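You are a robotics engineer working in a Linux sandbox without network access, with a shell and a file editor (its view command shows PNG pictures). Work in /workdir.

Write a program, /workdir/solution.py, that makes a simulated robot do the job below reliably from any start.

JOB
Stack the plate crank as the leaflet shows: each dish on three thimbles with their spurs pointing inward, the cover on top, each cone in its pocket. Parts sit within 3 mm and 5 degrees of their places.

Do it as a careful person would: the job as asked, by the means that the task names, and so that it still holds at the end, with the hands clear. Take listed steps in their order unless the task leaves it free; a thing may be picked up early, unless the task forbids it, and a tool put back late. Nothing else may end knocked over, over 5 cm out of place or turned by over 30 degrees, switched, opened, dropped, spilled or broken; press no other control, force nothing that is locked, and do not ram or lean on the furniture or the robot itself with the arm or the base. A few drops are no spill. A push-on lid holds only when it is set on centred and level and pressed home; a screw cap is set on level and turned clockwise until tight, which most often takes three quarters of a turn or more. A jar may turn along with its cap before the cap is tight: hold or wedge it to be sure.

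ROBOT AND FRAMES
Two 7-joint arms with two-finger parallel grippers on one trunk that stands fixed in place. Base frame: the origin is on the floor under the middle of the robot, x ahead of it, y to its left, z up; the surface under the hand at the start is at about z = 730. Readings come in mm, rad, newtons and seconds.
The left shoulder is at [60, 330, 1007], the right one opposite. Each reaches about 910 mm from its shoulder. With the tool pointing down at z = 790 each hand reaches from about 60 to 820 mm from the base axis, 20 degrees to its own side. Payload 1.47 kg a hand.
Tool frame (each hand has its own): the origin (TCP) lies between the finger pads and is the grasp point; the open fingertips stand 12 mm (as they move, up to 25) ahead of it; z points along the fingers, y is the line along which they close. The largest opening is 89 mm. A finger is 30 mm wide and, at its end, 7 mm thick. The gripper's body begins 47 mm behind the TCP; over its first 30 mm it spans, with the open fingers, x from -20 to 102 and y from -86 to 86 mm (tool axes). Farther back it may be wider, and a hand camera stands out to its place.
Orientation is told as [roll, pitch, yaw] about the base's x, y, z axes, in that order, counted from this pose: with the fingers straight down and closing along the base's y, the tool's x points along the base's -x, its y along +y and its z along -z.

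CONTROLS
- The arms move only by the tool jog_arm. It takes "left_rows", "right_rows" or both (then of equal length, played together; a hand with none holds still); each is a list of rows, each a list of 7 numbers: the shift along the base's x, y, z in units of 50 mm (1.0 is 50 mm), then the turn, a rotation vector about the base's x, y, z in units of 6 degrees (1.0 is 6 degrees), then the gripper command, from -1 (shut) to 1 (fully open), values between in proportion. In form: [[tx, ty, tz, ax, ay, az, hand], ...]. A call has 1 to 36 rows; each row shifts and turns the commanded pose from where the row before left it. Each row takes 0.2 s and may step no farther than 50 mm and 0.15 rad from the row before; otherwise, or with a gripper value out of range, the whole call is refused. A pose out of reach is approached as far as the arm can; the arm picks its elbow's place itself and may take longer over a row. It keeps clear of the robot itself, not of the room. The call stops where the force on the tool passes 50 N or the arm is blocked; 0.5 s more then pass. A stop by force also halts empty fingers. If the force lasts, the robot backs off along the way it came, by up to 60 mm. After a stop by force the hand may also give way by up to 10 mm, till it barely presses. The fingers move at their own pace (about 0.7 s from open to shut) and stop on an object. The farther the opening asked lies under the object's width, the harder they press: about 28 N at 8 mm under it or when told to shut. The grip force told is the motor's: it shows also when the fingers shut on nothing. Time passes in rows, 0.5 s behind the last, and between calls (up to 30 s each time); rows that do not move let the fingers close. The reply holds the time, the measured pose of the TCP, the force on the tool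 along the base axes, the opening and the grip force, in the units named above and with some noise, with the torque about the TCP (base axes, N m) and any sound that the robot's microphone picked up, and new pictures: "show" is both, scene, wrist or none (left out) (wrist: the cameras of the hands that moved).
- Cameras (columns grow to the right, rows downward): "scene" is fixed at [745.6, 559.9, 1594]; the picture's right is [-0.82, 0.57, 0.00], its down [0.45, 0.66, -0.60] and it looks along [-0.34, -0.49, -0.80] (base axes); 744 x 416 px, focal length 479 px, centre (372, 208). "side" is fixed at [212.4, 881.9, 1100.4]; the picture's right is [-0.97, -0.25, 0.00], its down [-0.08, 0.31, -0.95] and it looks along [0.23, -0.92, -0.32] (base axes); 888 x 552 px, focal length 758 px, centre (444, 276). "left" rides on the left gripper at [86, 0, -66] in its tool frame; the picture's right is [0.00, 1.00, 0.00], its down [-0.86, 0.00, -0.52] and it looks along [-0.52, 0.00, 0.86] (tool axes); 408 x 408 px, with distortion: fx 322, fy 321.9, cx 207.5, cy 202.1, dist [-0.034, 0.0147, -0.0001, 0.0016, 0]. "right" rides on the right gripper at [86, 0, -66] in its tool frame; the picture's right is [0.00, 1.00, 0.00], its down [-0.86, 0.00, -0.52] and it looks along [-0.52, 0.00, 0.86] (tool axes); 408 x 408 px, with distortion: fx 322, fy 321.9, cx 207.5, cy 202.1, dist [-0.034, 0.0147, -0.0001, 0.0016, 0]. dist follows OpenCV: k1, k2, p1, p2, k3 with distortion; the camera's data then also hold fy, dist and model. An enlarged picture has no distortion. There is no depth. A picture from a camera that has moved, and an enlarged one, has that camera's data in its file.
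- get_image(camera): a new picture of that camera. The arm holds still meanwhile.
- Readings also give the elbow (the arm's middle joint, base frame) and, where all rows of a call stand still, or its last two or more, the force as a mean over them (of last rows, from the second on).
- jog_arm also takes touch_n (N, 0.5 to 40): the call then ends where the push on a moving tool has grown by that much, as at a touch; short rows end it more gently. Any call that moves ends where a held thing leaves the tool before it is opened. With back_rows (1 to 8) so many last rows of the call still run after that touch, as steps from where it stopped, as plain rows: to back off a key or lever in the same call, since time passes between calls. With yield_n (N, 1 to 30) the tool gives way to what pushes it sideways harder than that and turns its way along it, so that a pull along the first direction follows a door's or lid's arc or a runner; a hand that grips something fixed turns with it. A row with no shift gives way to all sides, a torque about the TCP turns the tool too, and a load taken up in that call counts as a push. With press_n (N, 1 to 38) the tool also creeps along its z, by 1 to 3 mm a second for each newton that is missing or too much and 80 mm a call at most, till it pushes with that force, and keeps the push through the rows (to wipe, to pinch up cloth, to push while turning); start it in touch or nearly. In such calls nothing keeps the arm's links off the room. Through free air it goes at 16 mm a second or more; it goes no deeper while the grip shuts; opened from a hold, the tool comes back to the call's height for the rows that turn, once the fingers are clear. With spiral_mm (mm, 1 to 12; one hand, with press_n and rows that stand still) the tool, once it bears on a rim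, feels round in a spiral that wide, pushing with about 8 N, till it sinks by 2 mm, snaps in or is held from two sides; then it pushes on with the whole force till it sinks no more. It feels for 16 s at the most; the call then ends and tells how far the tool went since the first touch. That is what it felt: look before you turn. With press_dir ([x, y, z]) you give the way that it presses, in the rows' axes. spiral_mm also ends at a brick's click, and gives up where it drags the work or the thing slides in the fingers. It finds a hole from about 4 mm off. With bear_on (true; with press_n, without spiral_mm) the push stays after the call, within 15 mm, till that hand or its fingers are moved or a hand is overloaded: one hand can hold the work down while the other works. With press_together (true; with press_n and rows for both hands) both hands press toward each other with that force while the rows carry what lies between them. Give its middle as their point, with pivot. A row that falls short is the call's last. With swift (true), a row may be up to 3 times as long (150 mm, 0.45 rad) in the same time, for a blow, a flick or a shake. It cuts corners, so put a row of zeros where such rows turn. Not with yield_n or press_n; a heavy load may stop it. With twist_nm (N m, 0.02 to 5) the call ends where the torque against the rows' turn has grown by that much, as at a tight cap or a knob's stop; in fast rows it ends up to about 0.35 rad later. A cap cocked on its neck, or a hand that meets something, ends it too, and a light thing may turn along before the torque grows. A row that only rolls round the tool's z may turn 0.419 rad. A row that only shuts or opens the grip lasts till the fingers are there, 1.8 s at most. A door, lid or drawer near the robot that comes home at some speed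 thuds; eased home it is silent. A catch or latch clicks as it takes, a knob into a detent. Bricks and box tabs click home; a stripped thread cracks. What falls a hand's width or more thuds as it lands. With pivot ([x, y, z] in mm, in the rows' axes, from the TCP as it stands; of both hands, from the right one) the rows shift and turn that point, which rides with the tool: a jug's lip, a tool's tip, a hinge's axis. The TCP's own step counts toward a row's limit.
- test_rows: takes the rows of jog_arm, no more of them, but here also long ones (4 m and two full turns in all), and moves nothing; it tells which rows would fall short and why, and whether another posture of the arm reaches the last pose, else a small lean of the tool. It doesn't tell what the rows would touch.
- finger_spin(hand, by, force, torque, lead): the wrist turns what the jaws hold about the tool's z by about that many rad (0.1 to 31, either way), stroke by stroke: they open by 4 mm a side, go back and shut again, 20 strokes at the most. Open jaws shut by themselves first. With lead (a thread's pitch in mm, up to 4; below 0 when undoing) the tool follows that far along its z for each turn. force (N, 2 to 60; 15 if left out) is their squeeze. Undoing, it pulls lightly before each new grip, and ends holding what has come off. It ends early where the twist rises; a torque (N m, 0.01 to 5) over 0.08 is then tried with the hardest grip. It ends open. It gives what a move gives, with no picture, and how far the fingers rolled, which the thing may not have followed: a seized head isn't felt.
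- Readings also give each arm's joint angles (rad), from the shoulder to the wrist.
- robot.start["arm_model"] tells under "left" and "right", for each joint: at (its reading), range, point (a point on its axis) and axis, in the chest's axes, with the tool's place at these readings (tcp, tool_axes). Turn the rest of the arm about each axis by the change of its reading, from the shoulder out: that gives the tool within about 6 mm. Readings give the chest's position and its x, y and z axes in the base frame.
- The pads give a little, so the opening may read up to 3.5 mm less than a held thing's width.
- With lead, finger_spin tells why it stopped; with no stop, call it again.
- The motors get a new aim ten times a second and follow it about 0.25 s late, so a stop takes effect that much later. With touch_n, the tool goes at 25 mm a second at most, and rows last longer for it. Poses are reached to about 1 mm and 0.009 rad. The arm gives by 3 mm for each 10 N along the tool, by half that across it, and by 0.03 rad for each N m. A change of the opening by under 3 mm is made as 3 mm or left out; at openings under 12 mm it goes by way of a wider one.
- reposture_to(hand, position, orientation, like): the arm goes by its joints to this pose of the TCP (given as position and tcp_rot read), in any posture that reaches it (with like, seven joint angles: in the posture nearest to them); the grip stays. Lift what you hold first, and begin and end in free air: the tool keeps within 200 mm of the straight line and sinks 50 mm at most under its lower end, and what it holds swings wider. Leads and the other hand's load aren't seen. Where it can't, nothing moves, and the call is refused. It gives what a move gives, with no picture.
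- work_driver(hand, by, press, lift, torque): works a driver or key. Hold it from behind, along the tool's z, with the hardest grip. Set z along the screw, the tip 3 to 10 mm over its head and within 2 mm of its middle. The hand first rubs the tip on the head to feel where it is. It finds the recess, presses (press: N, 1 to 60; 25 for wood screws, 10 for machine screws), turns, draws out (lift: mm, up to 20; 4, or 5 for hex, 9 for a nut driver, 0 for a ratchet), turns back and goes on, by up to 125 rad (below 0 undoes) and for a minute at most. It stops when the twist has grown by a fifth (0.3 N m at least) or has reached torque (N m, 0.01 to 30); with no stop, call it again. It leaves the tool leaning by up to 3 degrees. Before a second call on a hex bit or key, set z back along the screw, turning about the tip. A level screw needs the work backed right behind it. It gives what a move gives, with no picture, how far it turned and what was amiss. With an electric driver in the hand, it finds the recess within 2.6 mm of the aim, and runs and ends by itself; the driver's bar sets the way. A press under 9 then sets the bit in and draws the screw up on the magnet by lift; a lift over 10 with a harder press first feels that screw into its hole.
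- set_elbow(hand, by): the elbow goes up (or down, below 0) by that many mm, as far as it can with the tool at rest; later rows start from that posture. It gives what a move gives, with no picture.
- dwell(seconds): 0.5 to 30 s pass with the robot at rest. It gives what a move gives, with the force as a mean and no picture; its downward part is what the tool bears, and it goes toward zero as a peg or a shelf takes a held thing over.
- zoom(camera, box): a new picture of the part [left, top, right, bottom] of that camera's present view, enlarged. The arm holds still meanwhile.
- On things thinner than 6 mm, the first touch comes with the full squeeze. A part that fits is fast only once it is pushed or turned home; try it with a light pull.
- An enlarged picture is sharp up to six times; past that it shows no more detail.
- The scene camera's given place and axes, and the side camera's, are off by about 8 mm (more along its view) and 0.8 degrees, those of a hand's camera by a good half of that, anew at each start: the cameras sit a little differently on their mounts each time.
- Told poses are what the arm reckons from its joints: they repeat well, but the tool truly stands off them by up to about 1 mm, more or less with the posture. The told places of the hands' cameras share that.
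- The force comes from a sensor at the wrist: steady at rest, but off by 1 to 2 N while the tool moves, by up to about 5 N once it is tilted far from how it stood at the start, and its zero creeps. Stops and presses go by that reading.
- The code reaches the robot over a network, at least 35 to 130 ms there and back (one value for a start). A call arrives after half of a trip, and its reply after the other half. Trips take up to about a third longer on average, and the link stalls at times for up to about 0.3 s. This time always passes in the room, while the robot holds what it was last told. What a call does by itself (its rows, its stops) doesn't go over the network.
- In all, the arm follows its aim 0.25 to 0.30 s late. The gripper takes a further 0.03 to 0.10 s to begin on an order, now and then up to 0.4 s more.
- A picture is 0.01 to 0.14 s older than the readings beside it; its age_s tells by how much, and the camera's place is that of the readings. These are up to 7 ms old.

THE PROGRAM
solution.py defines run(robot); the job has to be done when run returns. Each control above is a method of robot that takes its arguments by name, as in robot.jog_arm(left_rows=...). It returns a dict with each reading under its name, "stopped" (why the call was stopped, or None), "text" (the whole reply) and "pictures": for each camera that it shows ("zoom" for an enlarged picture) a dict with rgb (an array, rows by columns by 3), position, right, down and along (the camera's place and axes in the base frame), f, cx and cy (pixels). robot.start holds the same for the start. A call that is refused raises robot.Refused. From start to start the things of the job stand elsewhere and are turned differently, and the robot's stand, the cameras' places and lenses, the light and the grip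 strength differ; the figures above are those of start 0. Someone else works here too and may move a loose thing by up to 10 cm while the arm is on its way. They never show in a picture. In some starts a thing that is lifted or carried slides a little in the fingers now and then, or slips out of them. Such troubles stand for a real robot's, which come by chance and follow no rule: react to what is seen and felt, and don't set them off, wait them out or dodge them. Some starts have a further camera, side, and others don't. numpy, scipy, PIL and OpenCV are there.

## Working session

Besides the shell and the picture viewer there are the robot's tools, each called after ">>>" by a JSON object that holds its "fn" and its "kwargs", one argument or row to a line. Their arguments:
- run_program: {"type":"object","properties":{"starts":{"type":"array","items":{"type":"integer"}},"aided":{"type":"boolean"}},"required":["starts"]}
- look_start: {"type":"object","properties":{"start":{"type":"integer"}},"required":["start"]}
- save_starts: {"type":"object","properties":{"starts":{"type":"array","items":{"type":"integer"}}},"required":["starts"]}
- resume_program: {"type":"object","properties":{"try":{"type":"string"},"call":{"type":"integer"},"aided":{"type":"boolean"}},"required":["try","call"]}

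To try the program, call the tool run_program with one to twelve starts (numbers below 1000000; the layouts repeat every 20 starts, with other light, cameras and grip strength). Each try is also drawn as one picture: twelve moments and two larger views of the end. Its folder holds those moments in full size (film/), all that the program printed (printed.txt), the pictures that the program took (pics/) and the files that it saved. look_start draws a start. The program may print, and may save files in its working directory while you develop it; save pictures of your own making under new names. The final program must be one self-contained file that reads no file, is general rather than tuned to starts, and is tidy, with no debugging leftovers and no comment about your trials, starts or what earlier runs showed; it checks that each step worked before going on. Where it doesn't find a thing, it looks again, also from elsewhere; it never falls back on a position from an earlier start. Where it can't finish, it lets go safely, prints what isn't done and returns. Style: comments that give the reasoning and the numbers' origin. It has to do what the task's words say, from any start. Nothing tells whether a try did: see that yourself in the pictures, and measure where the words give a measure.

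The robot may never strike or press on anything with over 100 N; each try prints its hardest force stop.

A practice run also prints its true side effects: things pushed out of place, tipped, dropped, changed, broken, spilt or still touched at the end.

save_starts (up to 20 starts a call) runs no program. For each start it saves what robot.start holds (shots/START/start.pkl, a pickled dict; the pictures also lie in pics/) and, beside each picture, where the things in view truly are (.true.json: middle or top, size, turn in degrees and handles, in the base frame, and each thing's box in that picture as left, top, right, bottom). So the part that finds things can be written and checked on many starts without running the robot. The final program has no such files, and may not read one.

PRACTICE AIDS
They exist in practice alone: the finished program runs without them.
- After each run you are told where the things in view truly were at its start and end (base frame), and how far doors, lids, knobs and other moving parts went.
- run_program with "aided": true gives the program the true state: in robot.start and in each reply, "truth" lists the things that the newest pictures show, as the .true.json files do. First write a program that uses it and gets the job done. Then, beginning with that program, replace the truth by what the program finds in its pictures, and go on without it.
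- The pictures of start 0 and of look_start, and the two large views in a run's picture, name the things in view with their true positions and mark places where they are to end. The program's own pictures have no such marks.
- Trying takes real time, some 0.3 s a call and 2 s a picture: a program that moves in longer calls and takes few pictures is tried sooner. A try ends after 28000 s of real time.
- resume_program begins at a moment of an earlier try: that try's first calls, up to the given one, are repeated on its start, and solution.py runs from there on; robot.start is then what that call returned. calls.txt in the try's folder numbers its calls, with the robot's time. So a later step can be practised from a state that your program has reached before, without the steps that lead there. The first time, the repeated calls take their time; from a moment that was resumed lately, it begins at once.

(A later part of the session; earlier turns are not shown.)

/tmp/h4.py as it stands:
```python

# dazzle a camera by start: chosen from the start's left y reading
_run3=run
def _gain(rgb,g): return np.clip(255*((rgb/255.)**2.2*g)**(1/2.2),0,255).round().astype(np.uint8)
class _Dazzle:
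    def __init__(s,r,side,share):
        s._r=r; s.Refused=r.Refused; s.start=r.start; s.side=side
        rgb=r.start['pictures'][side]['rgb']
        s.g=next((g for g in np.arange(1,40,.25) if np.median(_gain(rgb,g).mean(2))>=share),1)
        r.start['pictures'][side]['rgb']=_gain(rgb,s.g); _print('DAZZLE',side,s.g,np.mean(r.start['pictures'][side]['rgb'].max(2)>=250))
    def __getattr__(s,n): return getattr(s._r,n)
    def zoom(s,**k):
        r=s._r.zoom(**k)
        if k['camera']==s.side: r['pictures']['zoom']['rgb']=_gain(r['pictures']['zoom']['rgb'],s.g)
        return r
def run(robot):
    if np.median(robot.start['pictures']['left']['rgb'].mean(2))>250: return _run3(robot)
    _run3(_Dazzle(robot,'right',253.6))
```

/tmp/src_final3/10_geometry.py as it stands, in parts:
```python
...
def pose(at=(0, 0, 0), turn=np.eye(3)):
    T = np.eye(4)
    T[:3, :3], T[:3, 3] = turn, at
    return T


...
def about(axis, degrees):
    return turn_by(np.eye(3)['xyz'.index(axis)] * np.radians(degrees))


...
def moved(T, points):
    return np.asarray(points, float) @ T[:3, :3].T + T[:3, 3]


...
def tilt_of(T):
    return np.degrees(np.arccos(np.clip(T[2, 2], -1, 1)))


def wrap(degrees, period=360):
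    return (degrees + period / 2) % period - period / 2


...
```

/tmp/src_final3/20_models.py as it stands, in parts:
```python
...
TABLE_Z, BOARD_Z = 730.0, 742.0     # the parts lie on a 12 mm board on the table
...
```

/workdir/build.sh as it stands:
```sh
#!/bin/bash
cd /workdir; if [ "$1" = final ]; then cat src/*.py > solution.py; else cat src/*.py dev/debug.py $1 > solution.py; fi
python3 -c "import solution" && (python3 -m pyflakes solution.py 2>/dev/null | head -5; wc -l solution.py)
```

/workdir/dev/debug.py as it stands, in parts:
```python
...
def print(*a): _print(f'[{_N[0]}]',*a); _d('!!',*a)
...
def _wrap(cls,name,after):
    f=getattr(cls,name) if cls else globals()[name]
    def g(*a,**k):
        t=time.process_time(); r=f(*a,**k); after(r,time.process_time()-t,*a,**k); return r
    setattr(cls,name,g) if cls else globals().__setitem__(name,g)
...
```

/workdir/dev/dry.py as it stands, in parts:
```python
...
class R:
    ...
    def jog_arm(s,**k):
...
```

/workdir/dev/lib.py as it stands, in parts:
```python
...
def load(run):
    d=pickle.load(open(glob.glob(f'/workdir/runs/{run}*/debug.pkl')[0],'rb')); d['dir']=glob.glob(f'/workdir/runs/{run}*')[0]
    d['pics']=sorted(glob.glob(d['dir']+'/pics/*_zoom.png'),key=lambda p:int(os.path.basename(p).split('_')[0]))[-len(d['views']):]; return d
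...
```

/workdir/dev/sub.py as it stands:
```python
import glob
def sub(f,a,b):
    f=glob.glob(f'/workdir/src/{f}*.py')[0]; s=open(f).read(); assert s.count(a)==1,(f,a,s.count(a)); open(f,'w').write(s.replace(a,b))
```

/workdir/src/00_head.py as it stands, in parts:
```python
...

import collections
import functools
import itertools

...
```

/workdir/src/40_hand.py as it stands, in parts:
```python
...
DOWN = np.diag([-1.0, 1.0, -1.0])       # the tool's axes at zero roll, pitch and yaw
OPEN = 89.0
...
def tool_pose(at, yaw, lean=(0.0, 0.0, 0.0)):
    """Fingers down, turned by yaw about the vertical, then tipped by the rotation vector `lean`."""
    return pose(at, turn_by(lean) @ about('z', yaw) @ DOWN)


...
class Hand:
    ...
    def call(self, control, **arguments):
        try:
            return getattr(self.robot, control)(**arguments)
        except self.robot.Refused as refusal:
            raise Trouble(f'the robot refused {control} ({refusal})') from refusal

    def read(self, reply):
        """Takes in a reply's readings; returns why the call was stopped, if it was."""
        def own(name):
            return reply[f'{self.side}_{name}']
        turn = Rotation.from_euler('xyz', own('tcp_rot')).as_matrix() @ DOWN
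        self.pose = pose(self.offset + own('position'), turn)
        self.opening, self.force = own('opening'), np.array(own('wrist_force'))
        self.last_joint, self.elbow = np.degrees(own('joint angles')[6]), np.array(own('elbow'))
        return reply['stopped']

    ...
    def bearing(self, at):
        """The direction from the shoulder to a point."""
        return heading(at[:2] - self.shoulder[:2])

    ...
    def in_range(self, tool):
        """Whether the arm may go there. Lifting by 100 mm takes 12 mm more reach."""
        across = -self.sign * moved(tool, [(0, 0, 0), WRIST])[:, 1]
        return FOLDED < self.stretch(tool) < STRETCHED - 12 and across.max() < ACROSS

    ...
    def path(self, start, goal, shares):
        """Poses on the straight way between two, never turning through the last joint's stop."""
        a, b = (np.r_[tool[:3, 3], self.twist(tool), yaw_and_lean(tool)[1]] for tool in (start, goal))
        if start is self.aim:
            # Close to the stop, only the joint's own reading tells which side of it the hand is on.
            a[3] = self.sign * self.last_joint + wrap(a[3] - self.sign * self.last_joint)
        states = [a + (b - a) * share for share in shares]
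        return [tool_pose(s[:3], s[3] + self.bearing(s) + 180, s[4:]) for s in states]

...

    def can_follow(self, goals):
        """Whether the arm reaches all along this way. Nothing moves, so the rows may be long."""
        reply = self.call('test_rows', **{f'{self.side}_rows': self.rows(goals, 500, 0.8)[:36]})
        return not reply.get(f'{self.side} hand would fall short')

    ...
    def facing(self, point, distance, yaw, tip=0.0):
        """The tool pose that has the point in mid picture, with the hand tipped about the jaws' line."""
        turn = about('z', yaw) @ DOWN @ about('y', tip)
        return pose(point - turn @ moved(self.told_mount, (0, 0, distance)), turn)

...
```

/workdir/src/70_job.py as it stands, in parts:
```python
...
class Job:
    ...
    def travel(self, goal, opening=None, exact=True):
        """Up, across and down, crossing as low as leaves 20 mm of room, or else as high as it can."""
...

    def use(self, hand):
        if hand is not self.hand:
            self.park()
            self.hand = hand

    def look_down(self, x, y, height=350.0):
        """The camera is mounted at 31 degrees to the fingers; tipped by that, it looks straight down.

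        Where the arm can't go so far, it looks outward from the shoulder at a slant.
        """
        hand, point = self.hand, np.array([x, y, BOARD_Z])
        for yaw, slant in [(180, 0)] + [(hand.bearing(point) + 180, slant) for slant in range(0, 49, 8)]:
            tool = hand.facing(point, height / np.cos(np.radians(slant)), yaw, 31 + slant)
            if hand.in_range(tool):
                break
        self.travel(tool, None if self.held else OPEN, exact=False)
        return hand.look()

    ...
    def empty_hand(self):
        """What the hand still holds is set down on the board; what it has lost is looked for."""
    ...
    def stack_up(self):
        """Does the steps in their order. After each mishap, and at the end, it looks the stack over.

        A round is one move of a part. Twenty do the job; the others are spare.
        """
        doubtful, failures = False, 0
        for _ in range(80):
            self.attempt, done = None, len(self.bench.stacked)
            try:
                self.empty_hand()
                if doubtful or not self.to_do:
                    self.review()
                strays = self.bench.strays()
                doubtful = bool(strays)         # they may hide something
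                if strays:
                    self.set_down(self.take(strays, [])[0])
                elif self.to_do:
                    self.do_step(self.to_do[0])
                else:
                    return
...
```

```bash
cd /workdir && python3 - <<'E'
import pickle,numpy as np,glob
np.set_printoptions(linewidth=250,suppress=True,precision=0)
n=0
for f in sorted(glob.glob('runs/*/debug.pkl')):
    try: d=pickle.load(open(f,'rb'))
    except Exception as e: continue
    if not d.get('arms'): continue
    A=np.array(d['arms'],float); n+=1
    if A.shape[1]!=28: print(f,A.shape); continue
    out=[]
    for name,o in (('L',2),('R',15)):
        J=A[:,o+6:o+13]
        k=J[:,5].argmin()
        if J[k,5]<25 or abs(J[:,4]).max()>90: out.append(f'{name} j6min {J[k,5]:.0f} at call {A[k,0]:.0f} pos {A[k,o:o+3]} j5max {abs(J[:,4]).max():.0f} end {J[-1]}')
    if out: print(f,*out)
print(n)
E
```

```text
runs/043_start116/debug.pkl L j6min 23 at call 412 pos [563. 260. 989.] j5max 24 end [-21. -30.  -4. 140.  -2.  71.   2.] R j6min 23 at call 390 pos [ 560. -260.  990.] j5max 40 end [ -4. -32. -19. 140. -10.  71.  10.]
runs/043_start118/debug.pkl L j6min 23 at call 59 pos [563. 370. 990.] j5max 30 end [ -9. -32. -14. 140.  -8.  71.   7.] R j6min 24 at call 13 pos [ 561. -260.  990.] j5max 43 end [  2. -34. -23. 139. -13.  72.  12.]
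runs/043_start121/debug.pkl L j6min 23 at call 63 pos [562. 370. 989.] j5max 29 end [  5. -34. -26. 139. -14.  73.  14.] R j6min 24 at call 12 pos [ 561. -260.  990.] j5max 39 end [ 10. -36. -29. 139. -17.  74.  16.]
runs/043_start124/debug.pkl L j6min 23 at call 59 pos [562. 369. 990.] j5max 25 end [-19. -31.  -6. 140.  -3.  70.   3.] R j6min 24 at call 13 pos [ 560. -259.  990.] j5max 32 end [ -5. -32. -17. 140. -10.  71.   9.]
runs/043_start125/debug.pkl L j6min 23 at call 58 pos [562. 371. 990.] j5max 26 end [-11. -31. -12. 140.  -7.  71.   6.] R j6min 17 at call 541 pos [ 536. -256.  778.] j5max 48 end [ 15. -37. -33. 139. -20.  74.  19.]
runs/043_start126/debug.pkl L j6min 22 at call 62 pos [562. 371. 989.] j5max 40 end [  6. -34. -26. 139. -15.  73.  14.] R j6min 21 at call 471 pos [330. -43. 791.] j5max 50 end [-48. -32.  19. 140.  10.  72. -10.]
runs/043_start127/debug.pkl L j6min 22 at call 500 pos [562. 369. 989.] j5max 27 end [ 10. -36. -29. 139. -17.  73.  17.] R j6min 21 at call 528 pos [ 515. -321.  970.] j5max 40 end [  0. -33. -21. 139. -12.  72.  12.]
runs/043_start129/debug.pkl L j6min 22 at call 58 pos [562. 370. 990.] j5max 39 end [  2. -33. -23. 139. -13.  72.  12.] R j6min 8 at call 500 pos [ 380. -183.  796.] j5max 65 end [-37. -31.  10. 140.   5.  71.  -5.]
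runs/043_start130/debug.pkl L j6min 23 at call 58 pos [562. 259. 990.] j5max 38 end [  4. -34. -25. 139. -14.  72.  13.] R j6min 21 at call 535 pos [280. -42. 793.] j5max 40 end [-30. -31.   4. 140.   2.  70.  -2.]
runs/043_start131/debug.pkl L j6min 23 at call 58 pos [563. 370. 989.] j5max 35 end [-24. -30.  -2. 140.  -1.  71.   1.] R j6min 25 at call 526 pos [ 484. -201.  969.] j5max 35 end [ -2. -32. -20. 139. -11.  72.  11.]
runs/043_start132/debug.pkl L j6min 23 at call 65 pos [561. 370. 989.] j5max 24 end [-18. -30.  -6. 140.  -3.  71.   3.] R j6min 9 at call 500 pos [ 529. -506.  778.] j5max 60 end [  2. -33. -23. 139. -13.  73.  12.]
runs/043_start133/debug.pkl L j6min 23 at call 61 pos [562. 370. 990.] j5max 30 end [-16. -31.  -8. 140.  -5.  71.   4.] R j6min 18 at call 488 pos [ 369. -412.  776.] j5max 56 end [ -4. -32. -18. 140. -10.  72.  10.]
runs/045_start149/debug.pkl L j6min 23 at call 60 pos [561. 369. 989.] j5max 23 end [ 21. -40. -37. 139. -23.  76.  23.] R j6min 24 at call 19 pos [ 561. -261.  990.] j5max 32 end [-39. -31.  11. 140.   6.  71.  -6.]
runs/046_start149/debug.pkl L j6min 22 at call 579 pos [561. 370. 988.] j5max 37 end [ 10. -36. -29. 139. -17.  74.  17.] R j6min 21 at call 488 pos [ 283. -152.  792.] j5max 67 end [ -2. -32. -20. 139. -11.  72.  10.]
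runs/047_start149/debug.pkl L j6min 22 at call 71 pos [561. 370. 989.] j5max 58 end [  7. -34. -27. 139. -16.  73.  15.] R j6min 22 at call 487 pos [ 283. -152.  792.] j5max 35 end [-43. -32.  14. 140.   8.  71.  -7.]
runs/048_start150/debug.pkl L j6min 23 at call 58 pos [562. 370. 990.] j5max 34 end [ 15. -37. -32. 139. -20.  75.  19.] R j6min 21 at call 501 pos [281. -42. 792.] j5max 33 end [-29. -30.   3. 140.   1.  70.  -1.]
runs/048_start151/debug.pkl L j6min 22 at call 59 pos [561. 370. 988.] j5max 33 end [ -6. -32. -16. 139.  -9.  71.   8.] R j6min 25 at call 535 pos [ 484. -200.  970.] j5max 36 end [  3. -34. -24. 139. -13.  72.  12.]
runs/048_start152/debug.pkl L j6min 23 at call 67 pos [562. 369. 990.] j5max 19 end [-17. -30.  -8. 140.  -4.  71.   3.] R j6min 10 at call 502 pos [ 528. -506.  778.] j5max 62 end [  4. -34. -24. 139. -14.  73.  13.]
runs/048_start153/debug.pkl L j6min 23 at call 66 pos [562. 369. 991.] j5max 29 end [-22. -30.  -3. 140.  -1.  71.   1.] R j6min 19 at call 550 pos [ 287. -178.  795.] j5max 47 end [ -2. -32. -19. 139. -11.  72.  10.]
runs/048_start154/debug.pkl L j6min 22 at call 63 pos [561. 370. 989.] j5max 26 end [-15. -30.  -9. 139.  -5.  71.   5.] R j6min 17 at call 505 pos [330. -38. 791.] j5max 53 end [ 13. -36. -32. 139. -19.  74.  18.]
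runs/048_start155/debug.pkl L j6min 22 at call 59 pos [563. 370. 990.] j5max 20 end [ -9. -31. -14. 140.  -8.  71.   7.] R j6min 20 at call 230 pos [ 615. -336.  969.] j5max 55 end [-156.   41.  141.  138.  -25.   77.   24.]
runs/048_start156/debug.pkl L j6min 22 at call 65 pos [562. 370. 990.] j5max 25 end [ 10. -35. -29. 139. -17.  73.  16.] R j6min 24 at call 13 pos [ 562. -260.  991.] j5max 40 end [ -4. -32. -18. 139. -10.  72.  10.]
runs/048_start158/debug.pkl L j6min 23 at call 60 pos [562. 369. 990.] j5max 23 end [-13. -31. -10. 140.  -6.  71.   5.] R j6min 25 at call 12 pos [ 561. -260.  991.] j5max 44 end [  3. -34. -24. 140. -14.  72.  13.]
runs/048_start166/debug.pkl L j6min 23 at call 59 pos [562. 369. 990.] j5max 40 end [ 17. -38. -34. 139. -21.  75.  20.] R j6min 21 at call 472 pos [331. -43. 792.] j5max 51 end [-49. -32.  19. 139.  10.  72. -10.]
runs/048_start167/debug.pkl L j6min 22 at call 509 pos [563. 373. 989.] j5max 27 end [  9. -35. -28. 139. -16.  73.  16.] R j6min 21 at call 540 pos [ 514. -325.  970.] j5max 42 end [ -1. -32. -21. 139. -12.  72.  11.]
runs/048_start168/debug.pkl L j6min 22 at call 569 pos [562. 371. 987.] j5max 26 end [ 10. -35. -30. 139. -17.  73.  17.] R j6min 4 at call 603 pos [ 708. -341.  774.] j5max 89 end [  0. -33. -22. 140. -12.  72.  12.]
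runs/048_start169/debug.pkl L j6min 23 at call 56 pos [561. 370. 989.] j5max 38 end [  7. -34. -27. 139. -16.  73.  15.] R j6min 3 at call 501 pos [ 378. -183.  793.] j5max 51 end [-33. -30.   6. 140.   3.  71.  -3.]
runs/056_start208/debug.pkl R j6min 3 at call 599 pos [ 708. -342.  776.] j5max 42 end [ -4. -32. -18. 140. -10.  71.   9.]
runs/057_start170/debug.pkl L j6min 14 at call 28 pos [ 416. -399.  988.] j5max 40 end [-23. -30.  -2. 139.  -1.  71.   1.]
runs/057_start171/debug.pkl L j6min 15 at call 30 pos [ 405. -252. 1000.] j5max 39 end [-31. -30.   4. 140.   3.  71.  -2.]
runs/057_start183/debug.pkl L j6min 16 at call 29 pos [ 406. -251. 1000.] j5max 43 end [-26. -30.   0. 140.   0.  71.  -0.]
runs/057_start186/debug.pkl L j6min 15 at call 29 pos [ 404. -252. 1001.] j5max 43 end [-29. -30.   3. 140.   1.  71.  -1.]
runs/058_start170/debug.pkl L j6min -96 at call 607 pos [587. 324. 934.] j5max 177 end [ -4. -32. -18. 140. -10.  72.  10.]
runs/058_start171/debug.pkl L j6min -48 at call 23 pos [ 278. -240.  990.] j5max 65 end [  3. -33. -23. 139. -13.  72.  12.]
runs/058_start183/debug.pkl L j6min -96 at call 60 pos [433. -85. 972.] j5max 176 end [  54.   27. -102.  114. -152.  -75.  148.]
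runs/058_start186/debug.pkl L j6min -96 at call 62 pos [420. -77. 969.] j5max 175 end [  53.   28. -102.  114. -152.  -75.  147.]
39
```

```bash
cd /workdir && tail -3 runs/058_start183/calls.txt | cut -c1-200; tail -2 runs/048_start155/calls.txt | cut -c1-200; python3 - <<'E'
import pickle,numpy as np
np.set_printoptions(linewidth=250,suppress=True,precision=0)
A=np.array(pickle.load(open('runs/048_start155/debug.pkl','rb'))['arms'],float)
k=np.nonzero(abs(A[:,21])>100)[0][0]
for a in A[k-8:k+8]: print(a[:2],a[15:])
print(A[k:,21].min(),A[k:,21].max(),A[k:,23].min(),A[k:,23].max())
import glob
for f in sorted(glob.glob('runs/04[38]*/debug.pkl')):
    A=np.array(pickle.load(open(f,'rb'))['arms'],float)
    print(f, abs(A[:,[8,10,12]]).max(0), abs(A[:,[21,23,25]]).max(0), 'elbow y',A[:,6].max(),A[:,19].min())
E
cat > solution.py <<'E'
import numpy as np
def run(robot):
    def show(r,h): print(r['time_s'],r['stopped'],r[h+'_position'],r[h+'_tcp_rot'],r[h+'_elbow'],np.degrees(r[h+'_joint angles']).round())
    r=robot.dwell(seconds=0.5)
    for h,s in (('left',1),('right',-1)):
        j=np.degrees(r[h+'_joint angles'])
        if abs(j[[0,2,4]]).max()<100: continue
        show(r,h)
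        goal=np.array([400,250*s,1080.])
        d=goal-r[h+'_position']; n=8
        r=robot.jog_arm(**{h+'_rows':[[*(d/n/50),0,0,0,1]]*n}); show(r,h)
        for like in ([0,-.5,0,2.2,0,1.3,0],):
            try:
                r=robot.reposture_to(hand=h,position=r[h+'_position'],orientation=r[h+'_tcp_rot'],like=like); show(r,h); print(r['text'][:600])
            except robot.Refused as e: print('refused',e)
E
```

```text
77 109.4 s jog_arm
78 110.3 s set_elbow
79 112.3 s jog_arm
606 949.8 s set_elbow
607 951.6 s jog_arm
[105.   0.] [ 451. -134.  839.  173. -378. 1278.  -47.   20.   75.  133.  -27.   45.  -43.]
[106.   0.] [ 452. -135.  810.  194. -380. 1268.  -40.   23.   67.  133.  -33.   42.  -39.]
[107.   0.] [ 452. -134.  795.  205. -381. 1262.  -37.   25.   63.  133.  -36.   40.  -37.]
[108.   0.] [ 452. -134.  795.  205. -380. 1262.  -37.   25.   63.  133.  -36.   40.  -37.]
[109.   0.] [ 451. -135.  840.  171. -375. 1280.  -47.   19.   74.  133.  -26.   45.  -44.]
[112.   0.] [ 451. -135.  864.  153. -370. 1287.  -54.   16.   82.  132.  -21.   48.  -47.]
[113.   1.] [ 451. -134.  864.  144. -353. 1291.  -52.   12.   79.  132.  -16.   47.  -51.]
[114.   0.] [ 433. -206.  865.  113. -411. 1288.  -88.   19.  107.  141.  -25.   48.  -67.]
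[115.   1.] [ 433. -206.  865.   85. -333. 1304. -141.    6.  160.  142.   -3.   44.  -83.]
[116.   0.] [ 433. -206.  823.  109. -314. 1300. -139.    0.  157.  144.   -0.   36.  -86.]
[118.   0.] [ 433. -206.  816.  114. -310. 1299. -139.   -1.  157.  144.    1.   35.  -87.]
[119.   0.] [ 433. -205.  779.  136. -281. 1291. -130.   -8.  150.  145.    9.   29.  -92.]
[120.   0.] [ 433. -205.  779.  136. -281. 1291. -130.   -8.  150.  145.    9.   29.  -92.]
[121.   0.] [ 433. -206.  804.  120. -299. 1297. -128.   -3.  147.  144.    3.   33.  -88.]
[122.   0.] [ 433. -206.  865.   89. -342. 1303. -126.    7.  144.  141.   -6.   44.  -81.]
[123.   0.] [ 539.  -84.  865.  171. -220. 1260. -125.  -23.  150.  109.   14.   53.  -87.]
-174.4083528378226 -87.4906553164767 108.28902327972558 175.21049375100574
runs/043_start116/debug.pkl [69. 54. 24.] [59. 77. 40.] elbow y 427.9 -446.1
runs/043_start118/debug.pkl [75. 50. 30.] [62. 57. 43.] elbow y 432.1 -459.1
runs/043_start121/debug.pkl [75. 39. 29.] [56. 77. 39.] elbow y 451.8 -461.9
runs/043_start124/debug.pkl [65. 38. 25.] [83. 70. 32.] elbow y 443.0 -450.2
runs/043_start125/debug.pkl [104.  54.  26.] [99. 68. 48.] elbow y 454.0 -548.8
runs/043_start126/debug.pkl [87. 43. 40.] [48. 56. 50.] elbow y 494.0 -436.1
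runs/043_start127/debug.pkl [61. 40. 27.] [54. 58. 40.] elbow y 453.9 -495.1
runs/043_start129/debug.pkl [76. 47. 39.] [81. 53. 65.] elbow y 500.1 -474.1
runs/043_start130/debug.pkl [69. 81. 38.] [83. 52. 40.] elbow y 502.2 -513.9
runs/043_start131/debug.pkl [72. 53. 35.] [83. 50. 35.] elbow y 442.0 -464.1
runs/043_start132/debug.pkl [100.  48.  24.] [73. 55. 60.] elbow y 494.0 -515.0
runs/043_start133/debug.pkl [96. 46. 30.] [77. 47. 56.] elbow y 470.1 -546.0
runs/048_start150/debug.pkl [104.  72.  34.] [67. 58. 33.] elbow y 525.0 -452.0
runs/048_start151/debug.pkl [71. 55. 33.] [62. 57. 36.] elbow y 439.8 -445.1
runs/048_start152/debug.pkl [94. 42. 19.] [77. 56. 62.] elbow y 464.1 -536.0
runs/048_start153/debug.pkl [93. 56. 29.] [77. 47. 47.] elbow y 470.0 -552.1
runs/048_start154/debug.pkl [103.  62.  26.] [57. 65. 53.] elbow y 453.9 -477.0
runs/048_start155/debug.pkl [74. 41. 20.] [174. 175.  55.] elbow y 442.0 -535.9
runs/048_start156/debug.pkl [80. 36. 25.] [55. 63. 40.] elbow y 438.0 -446.9
runs/048_start158/debug.pkl [79. 51. 23.] [72. 51. 44.] elbow y 422.1 -453.0
runs/048_start166/debug.pkl [96. 53. 40.] [54. 70. 51.] elbow y 528.1 -406.9
runs/048_start167/debug.pkl [72. 47. 27.] [83. 57. 42.] elbow y 427.8 -497.0
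runs/048_start168/debug.pkl [78. 47. 26.] [52. 52. 89.] elbow y 470.1 -459.8
runs/048_start169/debug.pkl [85. 49. 38.] [84. 57. 51.] elbow y 520.1 -459.0
```

>>> {"fn": "resume_program", "kwargs": {
  "try": "058_start183",
  "call": 79,
  "aided": true
}}

```text
start 183: the program ran to its end; ended at 122 s after 3 calls; force stops 0; side effects: none; picture: runs/059_start183/film.png
truly, at the start (base frame, mm): crank base middle [454.0, -104.0, 754.0], turned -7.0 degrees; kiln thimble middle [355.0, -343.0, 761.0], turned 145.0 degrees; kiln thimble middle [374.0, -284.0, 761.0], turned 82.0 degrees; kiln thimble middle [597.0, -171.0, 761.0], turned -117.0 degrees; glazed dish middle [382.0, 233.0, 750.0], turned 90.0 degrees; kiln thimble middle [406.0, -359.0, 761.0], turned -7.0 degrees; kiln thimble middle [476.0, -363.0, 761.0], turned 12.0 degrees; kiln thimble middle [535.0, -302.0, 761.0], turned 143.0 degrees; glazed dish middle [524.0, 59.0, 750.0], turned -91.0 degrees; kiln thimble middle [374.0, -436.0, 761.0], turned 116.0 degrees; kiln thimble middle [506.0, -439.0, 761.0], turned 172.0 degrees; kiln thimble middle [627.0, -540.0, 761.0], turned 152.0 degrees; glazed dish middle [399.0, 62.0, 750.0], turned -91.0 degrees; kiln thimble middle [556.0, -435.0, 761.0], turned 161.0 degrees; kiln thimble middle [662.0, -460.0, 761.0], turned -104.0 degrees; kiln thimble middle [340.0, -515.0, 761.0], turned 163.0 degrees
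truly, at the end (base frame, mm): crank base middle [454.0, -104.0, 754.0], turned -7.0 degrees; kiln thimble middle [355.0, -343.0, 761.0], turned 145.0 degrees; kiln thimble middle [374.0, -284.0, 761.0], turned 82.0 degrees; kiln thimble middle [597.0, -171.0, 761.0], turned -117.0 degrees; glazed dish middle [382.0, 233.0, 750.0], turned 90.0 degrees; kiln thimble middle [406.0, -359.0, 761.0], turned -7.0 degrees; kiln thimble middle [476.0, -363.0, 761.0], turned 12.0 degrees; kiln thimble middle [535.0, -302.0, 761.0], turned 143.0 degrees; glazed dish middle [524.0, 59.0, 750.0], turned -91.0 degrees; kiln thimble middle [374.0, -436.0, 761.0], turned 116.0 degrees; kiln thimble middle [506.0, -439.0, 761.0], turned 172.0 degrees; kiln thimble middle [627.0, -540.0, 761.0], turned 152.0 degrees; glazed dish middle [399.0, 62.0, 750.0], turned -91.0 degrees; kiln thimble middle [556.0, -435.0, 761.0], turned 161.0 degrees; kiln thimble middle [662.0, -460.0, 761.0], turned -104.0 degrees; kiln thimble middle [340.0, -515.0, 761.0], turned 163.0 degrees
113.4 None [350.2, 470.2, 999.8] [0.001, -0.004, -2.693] [174.9, 260.0, 1271.9] [  54.   27. -102.  114. -152.  -75.  148.]
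115.7 None [399.2, 251.1, 1078.6] [0.0, -0.002, -2.69] [150.0, 162.9, 1236.0] [  77.   42. -107.   98. -140.  -95.  175.]
121.7 None [399.3, 250.7, 1078.7] [0.004, 0.0, -2.686] [-24.9, 272.8, 1286.0] [-21. -29.  26. 123.  12.  84.  27.]
time_s: 121.7
left_position: [399.3, 250.7, 1078.7]
left_tcp_rot: [0.004, 0.0, -2.686]
left_wrist_force: [0.0, 0.0, 0.3]
left_torque: [0.01, 0.01, 0.01]
left_opening: 88.8
left_finger_force: 0.1
left_joint angles: [-0.365, -0.504, 0.45, 2.142, 0.215, 1.463, 0.468]
left_elbow: [-24.9, 272.8, 1286.0]
right_position: [350.1, -470.5, 999.6]
right_tcp_rot: [0.005, -0.002, 2.688]
right_wrist_force: [0.0, 0.0, -0.5]
right_torque: [0.01, -0.01, 0.0]
right_opening: 88.8
right_finger_force: 0.0
right_joint angles: [-0.248, -0.536, -0.168, 2.433, -0.094, 1.241, 0.094]
right_elbow: [-43.9, -312.9, 1284.9]
```

View /workdir/runs/059_start183/film.png

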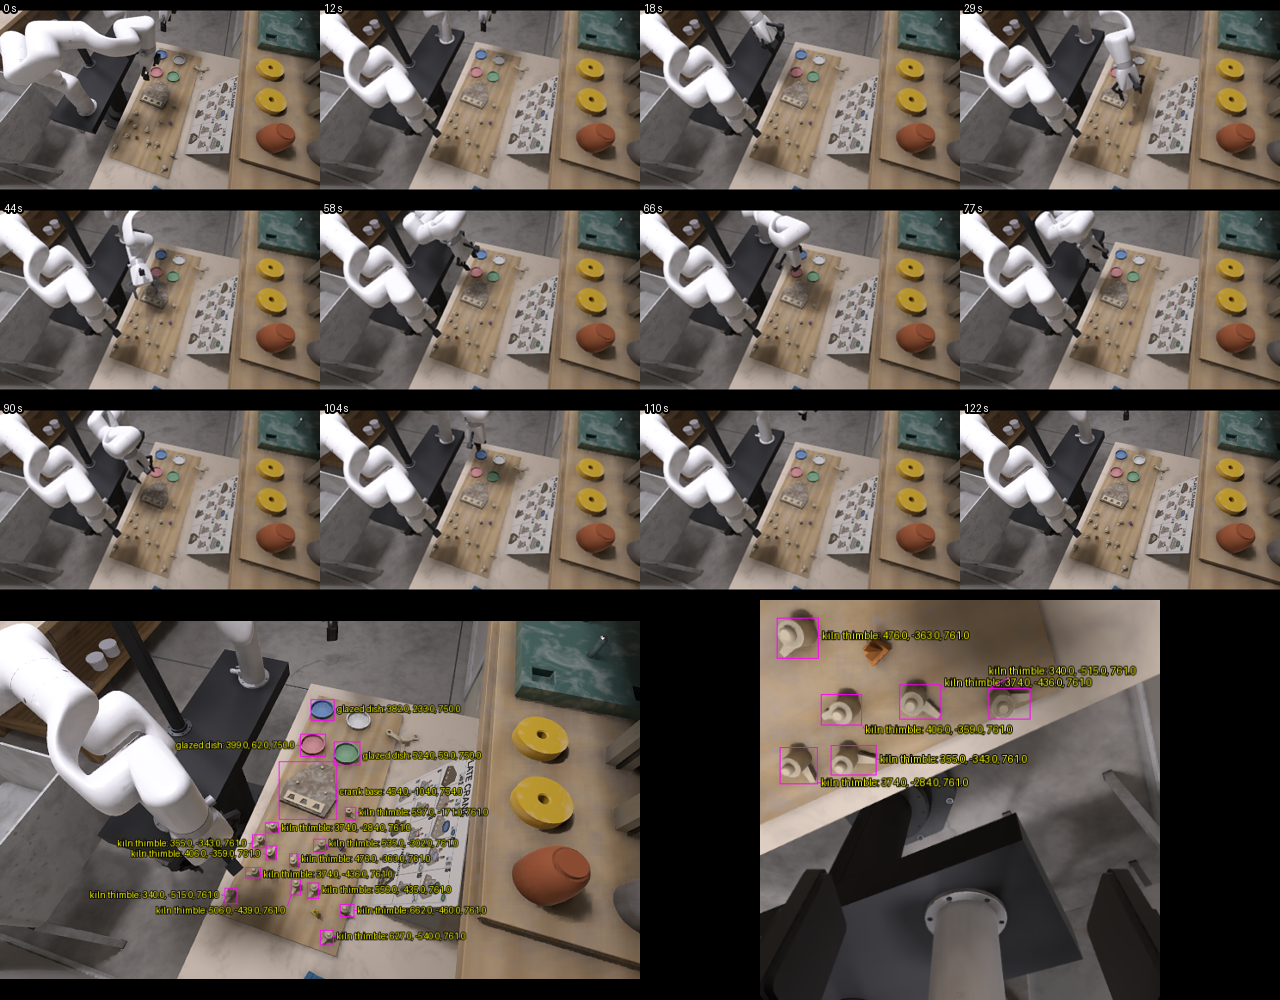

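>>> {"fn": "resume_program", "kwargs": {
  "try": "048_start155",
  "call": 123,
  "aided": true
}}

```text
start 155: the program ran to its end; ended at 206 s after 3 calls; force stops 0; side effects: none; picture: runs/060_start155/film.png
truly, at the start (base frame, mm): crank base middle [467.0, -85.0, 754.0], turned -90.0 degrees; kiln thimble middle [352.0, -216.0, 761.0], turned -161.0 degrees; kiln thimble middle [491.0, -212.0, 761.0], turned 167.0 degrees; kiln thimble middle [561.0, -256.0, 761.0], turned 127.0 degrees; glazed dish middle [354.0, 234.0, 750.0], turned 82.0 degrees; kiln thimble middle [424.0, -206.0, 761.0], turned 90.0 degrees; kiln thimble middle [455.0, -324.0, 761.0], turned 143.0 degrees; kiln thimble middle [512.0, -327.0, 761.0], turned -50.0 degrees; glazed dish middle [515.0, 105.0, 750.0], turned -90.0 degrees; kiln thimble middle [508.0, -398.0, 761.0], turned -173.0 degrees; kiln thimble middle [582.0, -350.0, 761.0], turned 144.0 degrees; kiln thimble middle [643.0, -428.0, 761.0], turned -110.0 degrees; glazed dish middle [406.0, 97.0, 750.0], turned -89.0 degrees; kiln thimble middle [370.0, -452.0, 761.0], turned -167.0 degrees; kiln thimble middle [431.0, -478.0, 761.0], turned -9.0 degrees; kiln thimble middle [446.0, -422.0, 761.0], turned -3.0 degrees
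truly, at the end (base frame, mm): crank base middle [467.0, -85.0, 754.0], turned -90.0 degrees; kiln thimble middle [352.0, -216.0, 761.0], turned -161.0 degrees; kiln thimble middle [456.0, -127.0, 777.0], turned -29.0 degrees; kiln thimble middle [561.0, -256.0, 761.0], turned 127.0 degrees; glazed dish middle [354.0, 234.0, 750.0], turned 82.0 degrees; kiln thimble middle [530.0, -85.0, 777.0], turned 91.0 degrees; kiln thimble middle [455.0, -324.0, 761.0], turned 143.0 degrees; kiln thimble middle [512.0, -327.0, 761.0], turned -50.0 degrees; glazed dish middle [515.0, 105.0, 750.0], turned -90.0 degrees; kiln thimble middle [508.0, -398.0, 761.0], turned -173.0 degrees; kiln thimble middle [582.0, -350.0, 761.0], turned 144.0 degrees; kiln thimble middle [643.0, -428.0, 761.0], turned -110.0 degrees; glazed dish middle [406.0, 97.0, 750.0], turned -89.0 degrees; kiln thimble middle [370.0, -452.0, 761.0], turned -167.0 degrees; kiln thimble middle [431.0, -478.0, 761.0], turned -9.0 degrees; kiln thimble middle [446.0, -422.0, 761.0], turned -3.0 degrees
198.9 None [539.0, -84.2, 864.7] [-0.005, 0.0, -1.314] [170.9, -220.0, 1261.0] [-125.  -22.  150.  109.   14.   53.  -87.]
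201.1 None [399.4, -249.7, 1080.0] [0.0, 0.0, -1.316] [15.1, -428.9, 1284.0] [-128.   30.  151.  122.  -14.   85.  -77.]
205.7 None [399.6, -250.1, 1079.6] [0.005, -0.004, -1.313] [16.0, -433.0, 1283.0] [ 53. -30. -30. 122. -15.  85. -76.]
time_s: 205.7
left_position: [350.6, 469.8, 998.9]
left_tcp_rot: [0.002, -0.002, -2.695]
left_wrist_force: [0.1, -0.2, -0.5]
left_torque: [0.03, 0.01, 0.01]
left_opening: 88.8
left_finger_force: 0.1
left_joint angles: [0.244, -0.639, -0.562, 2.424, -0.333, 1.295, 0.318]
left_elbow: [-67.8, 391.1, 1268.9]
right_position: [399.6, -250.1, 1079.6]
right_tcp_rot: [0.005, -0.004, -1.313]
right_wrist_force: [0.0, -0.5, 0.1]
right_torque: [0.08, 0.0, 0.0]
right_opening: 88.8
right_finger_force: 0.1
right_joint angles: [0.932, -0.532, -0.524, 2.136, -0.262, 1.477, -1.333]
right_elbow: [16.0, -433.0, 12
```

```bash
cd /workdir && python3 - <<'E'
exec(open('dev/sub.py').read())
sub('70','''        Where the arm can't go so far, it looks outward from the shoulder at a slant.
        """
        hand, point = self.hand, np.array([x, y, BOARD_Z])
        for yaw, slant in [(180, 0)] + [(hand.bearing(point) + 180, slant) for slant in range(0, 49, 8)]:
            tool = hand.facing(point, height / np.cos(np.radians(slant)), yaw, 31 + slant)
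            if hand.in_range(tool):
                break
        self.travel(tool, None if self.held else OPEN, exact=False)
''','''        Where the arm can't go so far, it stops short and looks outward by 15 degrees. Much more would
        bring the hand in line with the forearm, where the wrist may flip over.
        """
        hand, point = self.hand, np.array([x, y, BOARD_Z])
        outward = hand.bearing(point)
        tools = [hand.facing(point, height, 180, 31)]
        tools += [hand.facing(point - about('z', outward) @ (short, 0, 0), height, outward + 180, 31 + 15)
                  for short in range(0, 400, 30)]
        self.travel(next(filter(hand.in_range, tools), tools[-1]), None if self.held else OPEN, exact=False)
''')
sub('40',"self.last_joint, self.elbow = np.degrees(own('joint angles')[6]), np.array(own('elbow'))","self.joints, self.elbow = np.degrees(own('joint angles')), np.array(own('elbow'))")
sub('40',"a[3] = self.sign * self.last_joint + wrap(a[3] - self.sign * self.last_joint)","a[3] = self.sign * self.joints[6] + wrap(a[3] - self.sign * self.joints[6])")
sub('40','''    def can_follow(self, goals):''','''    def flipped(self):
        """Whether the upper arm or the forearm has rolled over, as it may where two links line up."""
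        return abs(self.joints[[2, 4]]).max() > 100

    def unflip(self):
        """Keeps the tool's pose, and takes the posture nearest to one with the elbow up and nothing rolled."""
        self.read(self.call('reposture_to', hand=self.side, position=(self.pose[:3, 3] - self.offset).tolist(),
                            orientation=Rotation.from_matrix(self.pose[:3, :3] @ DOWN).as_euler('xyz').tolist(),
                            like=[0, -0.5, 0, 2.2, 0, 1.3, 0]))
        self.aim = self.pose

    def can_follow(self, goals):''')
sub('70','''    def use(self, hand):
''','''    def unwind(self):
        """A flipped arm runs into its joints' stops. Turning it back swings the tool by up to 200 mm, so
        that is done high over the board's near side; if it can't be, the arm may still do as it is.
        """
        hand, at = self.hand, np.array([350.0, 250.0 * self.hand.sign, 1080.0])
        if hand.flipped():
            with contextlib.suppress(Trouble):
                self.travel(tool_pose(at, hand.bearing(at) + 180), exact=False)
                if hand.flipped() and norm(hand.pose[:3, 3] - at) < 50:
                    hand.unflip()

    def use(self, hand):
''')
sub('00',"import collections\n","import collections\nimport contextlib\n")
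sub('70','''                self.empty_hand()
                if doubtful or''','''                self.empty_hand()
                self.unwind()
                if doubtful or''')
E
grep -n "last_joint" src/*.py dev/*.py; cat dev/dry.py | head -80; ./build.sh final;  python3 - <<'E'
import pickle,sys,numpy as np
sys.path.insert(0,'/workdir')
import solution as S
class R: 
    start=pickle.load(open('/workdir/shots/1000/start.pkl','rb')); Refused=Exception
j=S.Job(R)
got=[]
j.travel=lambda tool,*a,**k: got.append(tool)
for hand in (j.left,j.right):
  j.hand=hand; hand.look=lambda:None
  for shift in (0,70,-70):
    for y in (-40,-260,-480,370,150):
      for x in (370,600):
        j.look_down(x+shift/2,y+shift); tool=got[-1]; cam=tool@hand.told_mount
        p=S.moved(np.linalg.inv(cam),np.array([x+shift/2,y+shift,742.]))
        if abs(S.tilt_of(tool@S.pose(turn=S.DOWN))-31)>2: print(hand.side,x+shift/2,y+shift,hand.in_range(tool),tool[:3,3].round(),'off axis',np.degrees(np.arctan(p[:2]/p[2])).round())
E
```

```text
"""Kinematic dry run with perfect perception on random layouts: planning, travel and clearances."""
import sys,glob,pickle,time,numpy as np
sys.path.insert(0,'/workdir')
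import solution as S
from solution import *
start=pickle.load(open(sorted(glob.glob('/workdir/shots/*/start.pkl'))[0],'rb'))
boards=[]
for f in glob.glob('/workdir/runs/04[38]*/debug.pkl'):
    t=pickle.load(open(f,'rb'))['things']; boards.append((t[0][2],[x[2] for x in t if x[0]=='leaflet']))
class V: pass
def look(self,*a,**k):
    v=V(); v.tool=self.pose; return v
S.Hand.look=look; S.best_fit=lambda *a,**k:0.8; S.fit=lambda *a,**k:(0.8,500); S.rightly_coloured=lambda *a:True
S.Bench.take_stock=lambda *a,**k:None; S.Job.gripping=lambda s:True
class R:
    class Refused(Exception): pass
    def __init__(s): s.start=start; s.state=dict(start); s.n=0; s.low={}; s.short=0
    def poses(s,side,rows):
        h=getattr(s.job,side); p=h.pose
        for r in rows:
            for _ in range(3):
                p=nudged(p,np.r_[np.multiply(r[:3],50),np.radians(r[3:6])*6]/3); yield p
    def test_rows(s,**k):
        (name,rows),=k.items(); side=name[:-5]; h=getattr(s.job,side)
        return {f'{side} hand would fall short':any(not 131<h.stretch(p)<649 for p in list(s.poses(side,rows))[2::3])}
    def set_elbow(s,**k): return dict(s.state,stopped=None)
    def jog_arm(s,**k):
        name=[n for n in k if n.endswith('_rows')][0]; rows=k[name]; side=name[:-5]; job=s.job; h=getattr(job,side); s.n+=1
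        names=[]; f=sys._getframe()
        while f: names.append(f.f_code.co_name); f=f.f_back
        for r in rows: assert norm(r[:3])<=1 and np.radians(norm(r[3:6])*6)<=.15
        o=max(rows[-1][6]*44.8+44.2, job.width if job.held or rows[-1][6]<-.95 else 0)
        for p in s.poses(side,rows):
            if not 131<h.stretch(p)<649: s.short=max(s.short,h.stretch(p)-649,131-h.stretch(p)); s.shortwho=[n for n in names if n in vars(Job)][:3]
            if 'travel' in names:
                g=job.bench.gaps(hand_shape(round(o)),p).min()
                if job.held: g=min(g,job.bench.gaps(job.held.shape,p@job.held.pose).min())
                who=names[names.index('travel')+1]
                s.low[who]=min(s.low.get(who,99),round(g,1))
        s.state[side+'_position']=p[:3,3]; s.state[side+'_tcp_rot']=Rotation.from_matrix(p[:3,:3]@DOWN).as_euler('xyz')
        s.state[side+'_opening']=o; s.state[side+'_joint angles']=[0]*6+[np.radians(h.twist(p)*h.sign)]
        return dict(s.state,stopped=None)
def layout(job,rng):
    b=job.bench; board,leaf=boards[rng.integers(len(boards))]
    b.board=Thing('board',board); b.leaflet=Thing('leaflet',leaf[0]) if leaf else None
    def place(kind,xs,ys,room,colour=None):
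        while True:
            x,y,_=moved(board,(rng.uniform(*xs),rng.uniform(*ys),0))
            t=Thing(kind,flat(x,y,BOARD_Z,rng.uniform(0,360)),colour)
            if all(gap_between(t.shape,t.pose,o.shape,o.pose)>room for o in b.standing()): return t
            room-=0.01
    b.base=place('base',(-90,40),(-150,110),0)
    for c in DISHES: b.loose.append(place('dish',(-145,145),(60,400),20,c))
    b.loose.append(place('cover',(-130,130),(60,400),15))
    for k in range(12): b.loose.append(place('thimble',(-160,160),(-425,-20),18))
    for c in CONES: b.loose.append(place('cone',(-160,160),(-425,-150),18,c))
for seed in range(int(sys.argv[1]),int(sys.argv[2])):
    r=R(); job=r.job=Job(r); layout(job,np.random.default_rng(seed)); t=time.time(); out=[]
    S.print=lambda *a:out.append(' '.join(map(str,a)))
    job.hand=job.right; job.park(); job.hand=job.left; r.low={}
    try: job.stack_up(); res='ok'
    except Stuck as e: res=f'STUCK {e} {[str(s) for s in job.to_do]}'
    job.withdraw(); p=job.bench.base.pose
    print(seed,res,f'base {p[0,3]:.0f},{p[1,3]:.0f} y{yaw_of(p):.0f} calls {r.n} {time.time()-t:.0f}s',r.low,f'short {r.short:.0f} {r.shortwho}' if r.short else '',dict(collections.Counter(out)),flush=True)
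1976 solution.py
left 600.0 -260 True [ 531. -186.  971.] off axis [-0.  0.]
left 370.0 -480 True [ 280. -245.  971.] off axis [ -0. -20.]
left 600.0 -480 True [ 444. -246.  971.] off axis [ -0. -24.]
left 405.0 -410 True [ 336. -264.  971.] off axis [-0. -9.]
left 635.0 -410 True [ 517. -259.  971.] off axis [ -0. -13.]
left 335.0 -330 True [ 296. -237.  971.] off axis [-0.  0.]
left 565.0 -330 True [ 503. -250.  971.] off axis [0. 0.]
left 335.0 -550 True [ 242. -253.  971.] off axis [ -0. -27.]
left 565.0 -550 True [ 395. -254.  971.] off axis [ -0. -29.]
right 370.0 370 True [317. 250. 972.] off axis [ 0. -5.]
right 600.0 370 True [519. 266. 972.] off axis [ 0. -5.]
right 405.0 440 True [326. 265. 972.] off axis [  0. -13.]
right 635.0 440 True [502. 262. 972.] off axis [  0. -17.]
right 635.0 220 True [561. 150. 972.] off axis [-0.  0.]
right 335.0 300 True [294. 207. 972.] off axis [0. 0.]
right 565.0 300 True [501. 221. 972.] off axis [-0.  0.]
```

```bash
cd /workdir && cat >> dev/debug.py <<'E'
_wrap(Hand,'unflip',lambda r,t,h:print('UNFLIP',h.side,h.joints.round()))
E
./build.sh /tmp/h4.py
```

```text
2058 solution.py
```

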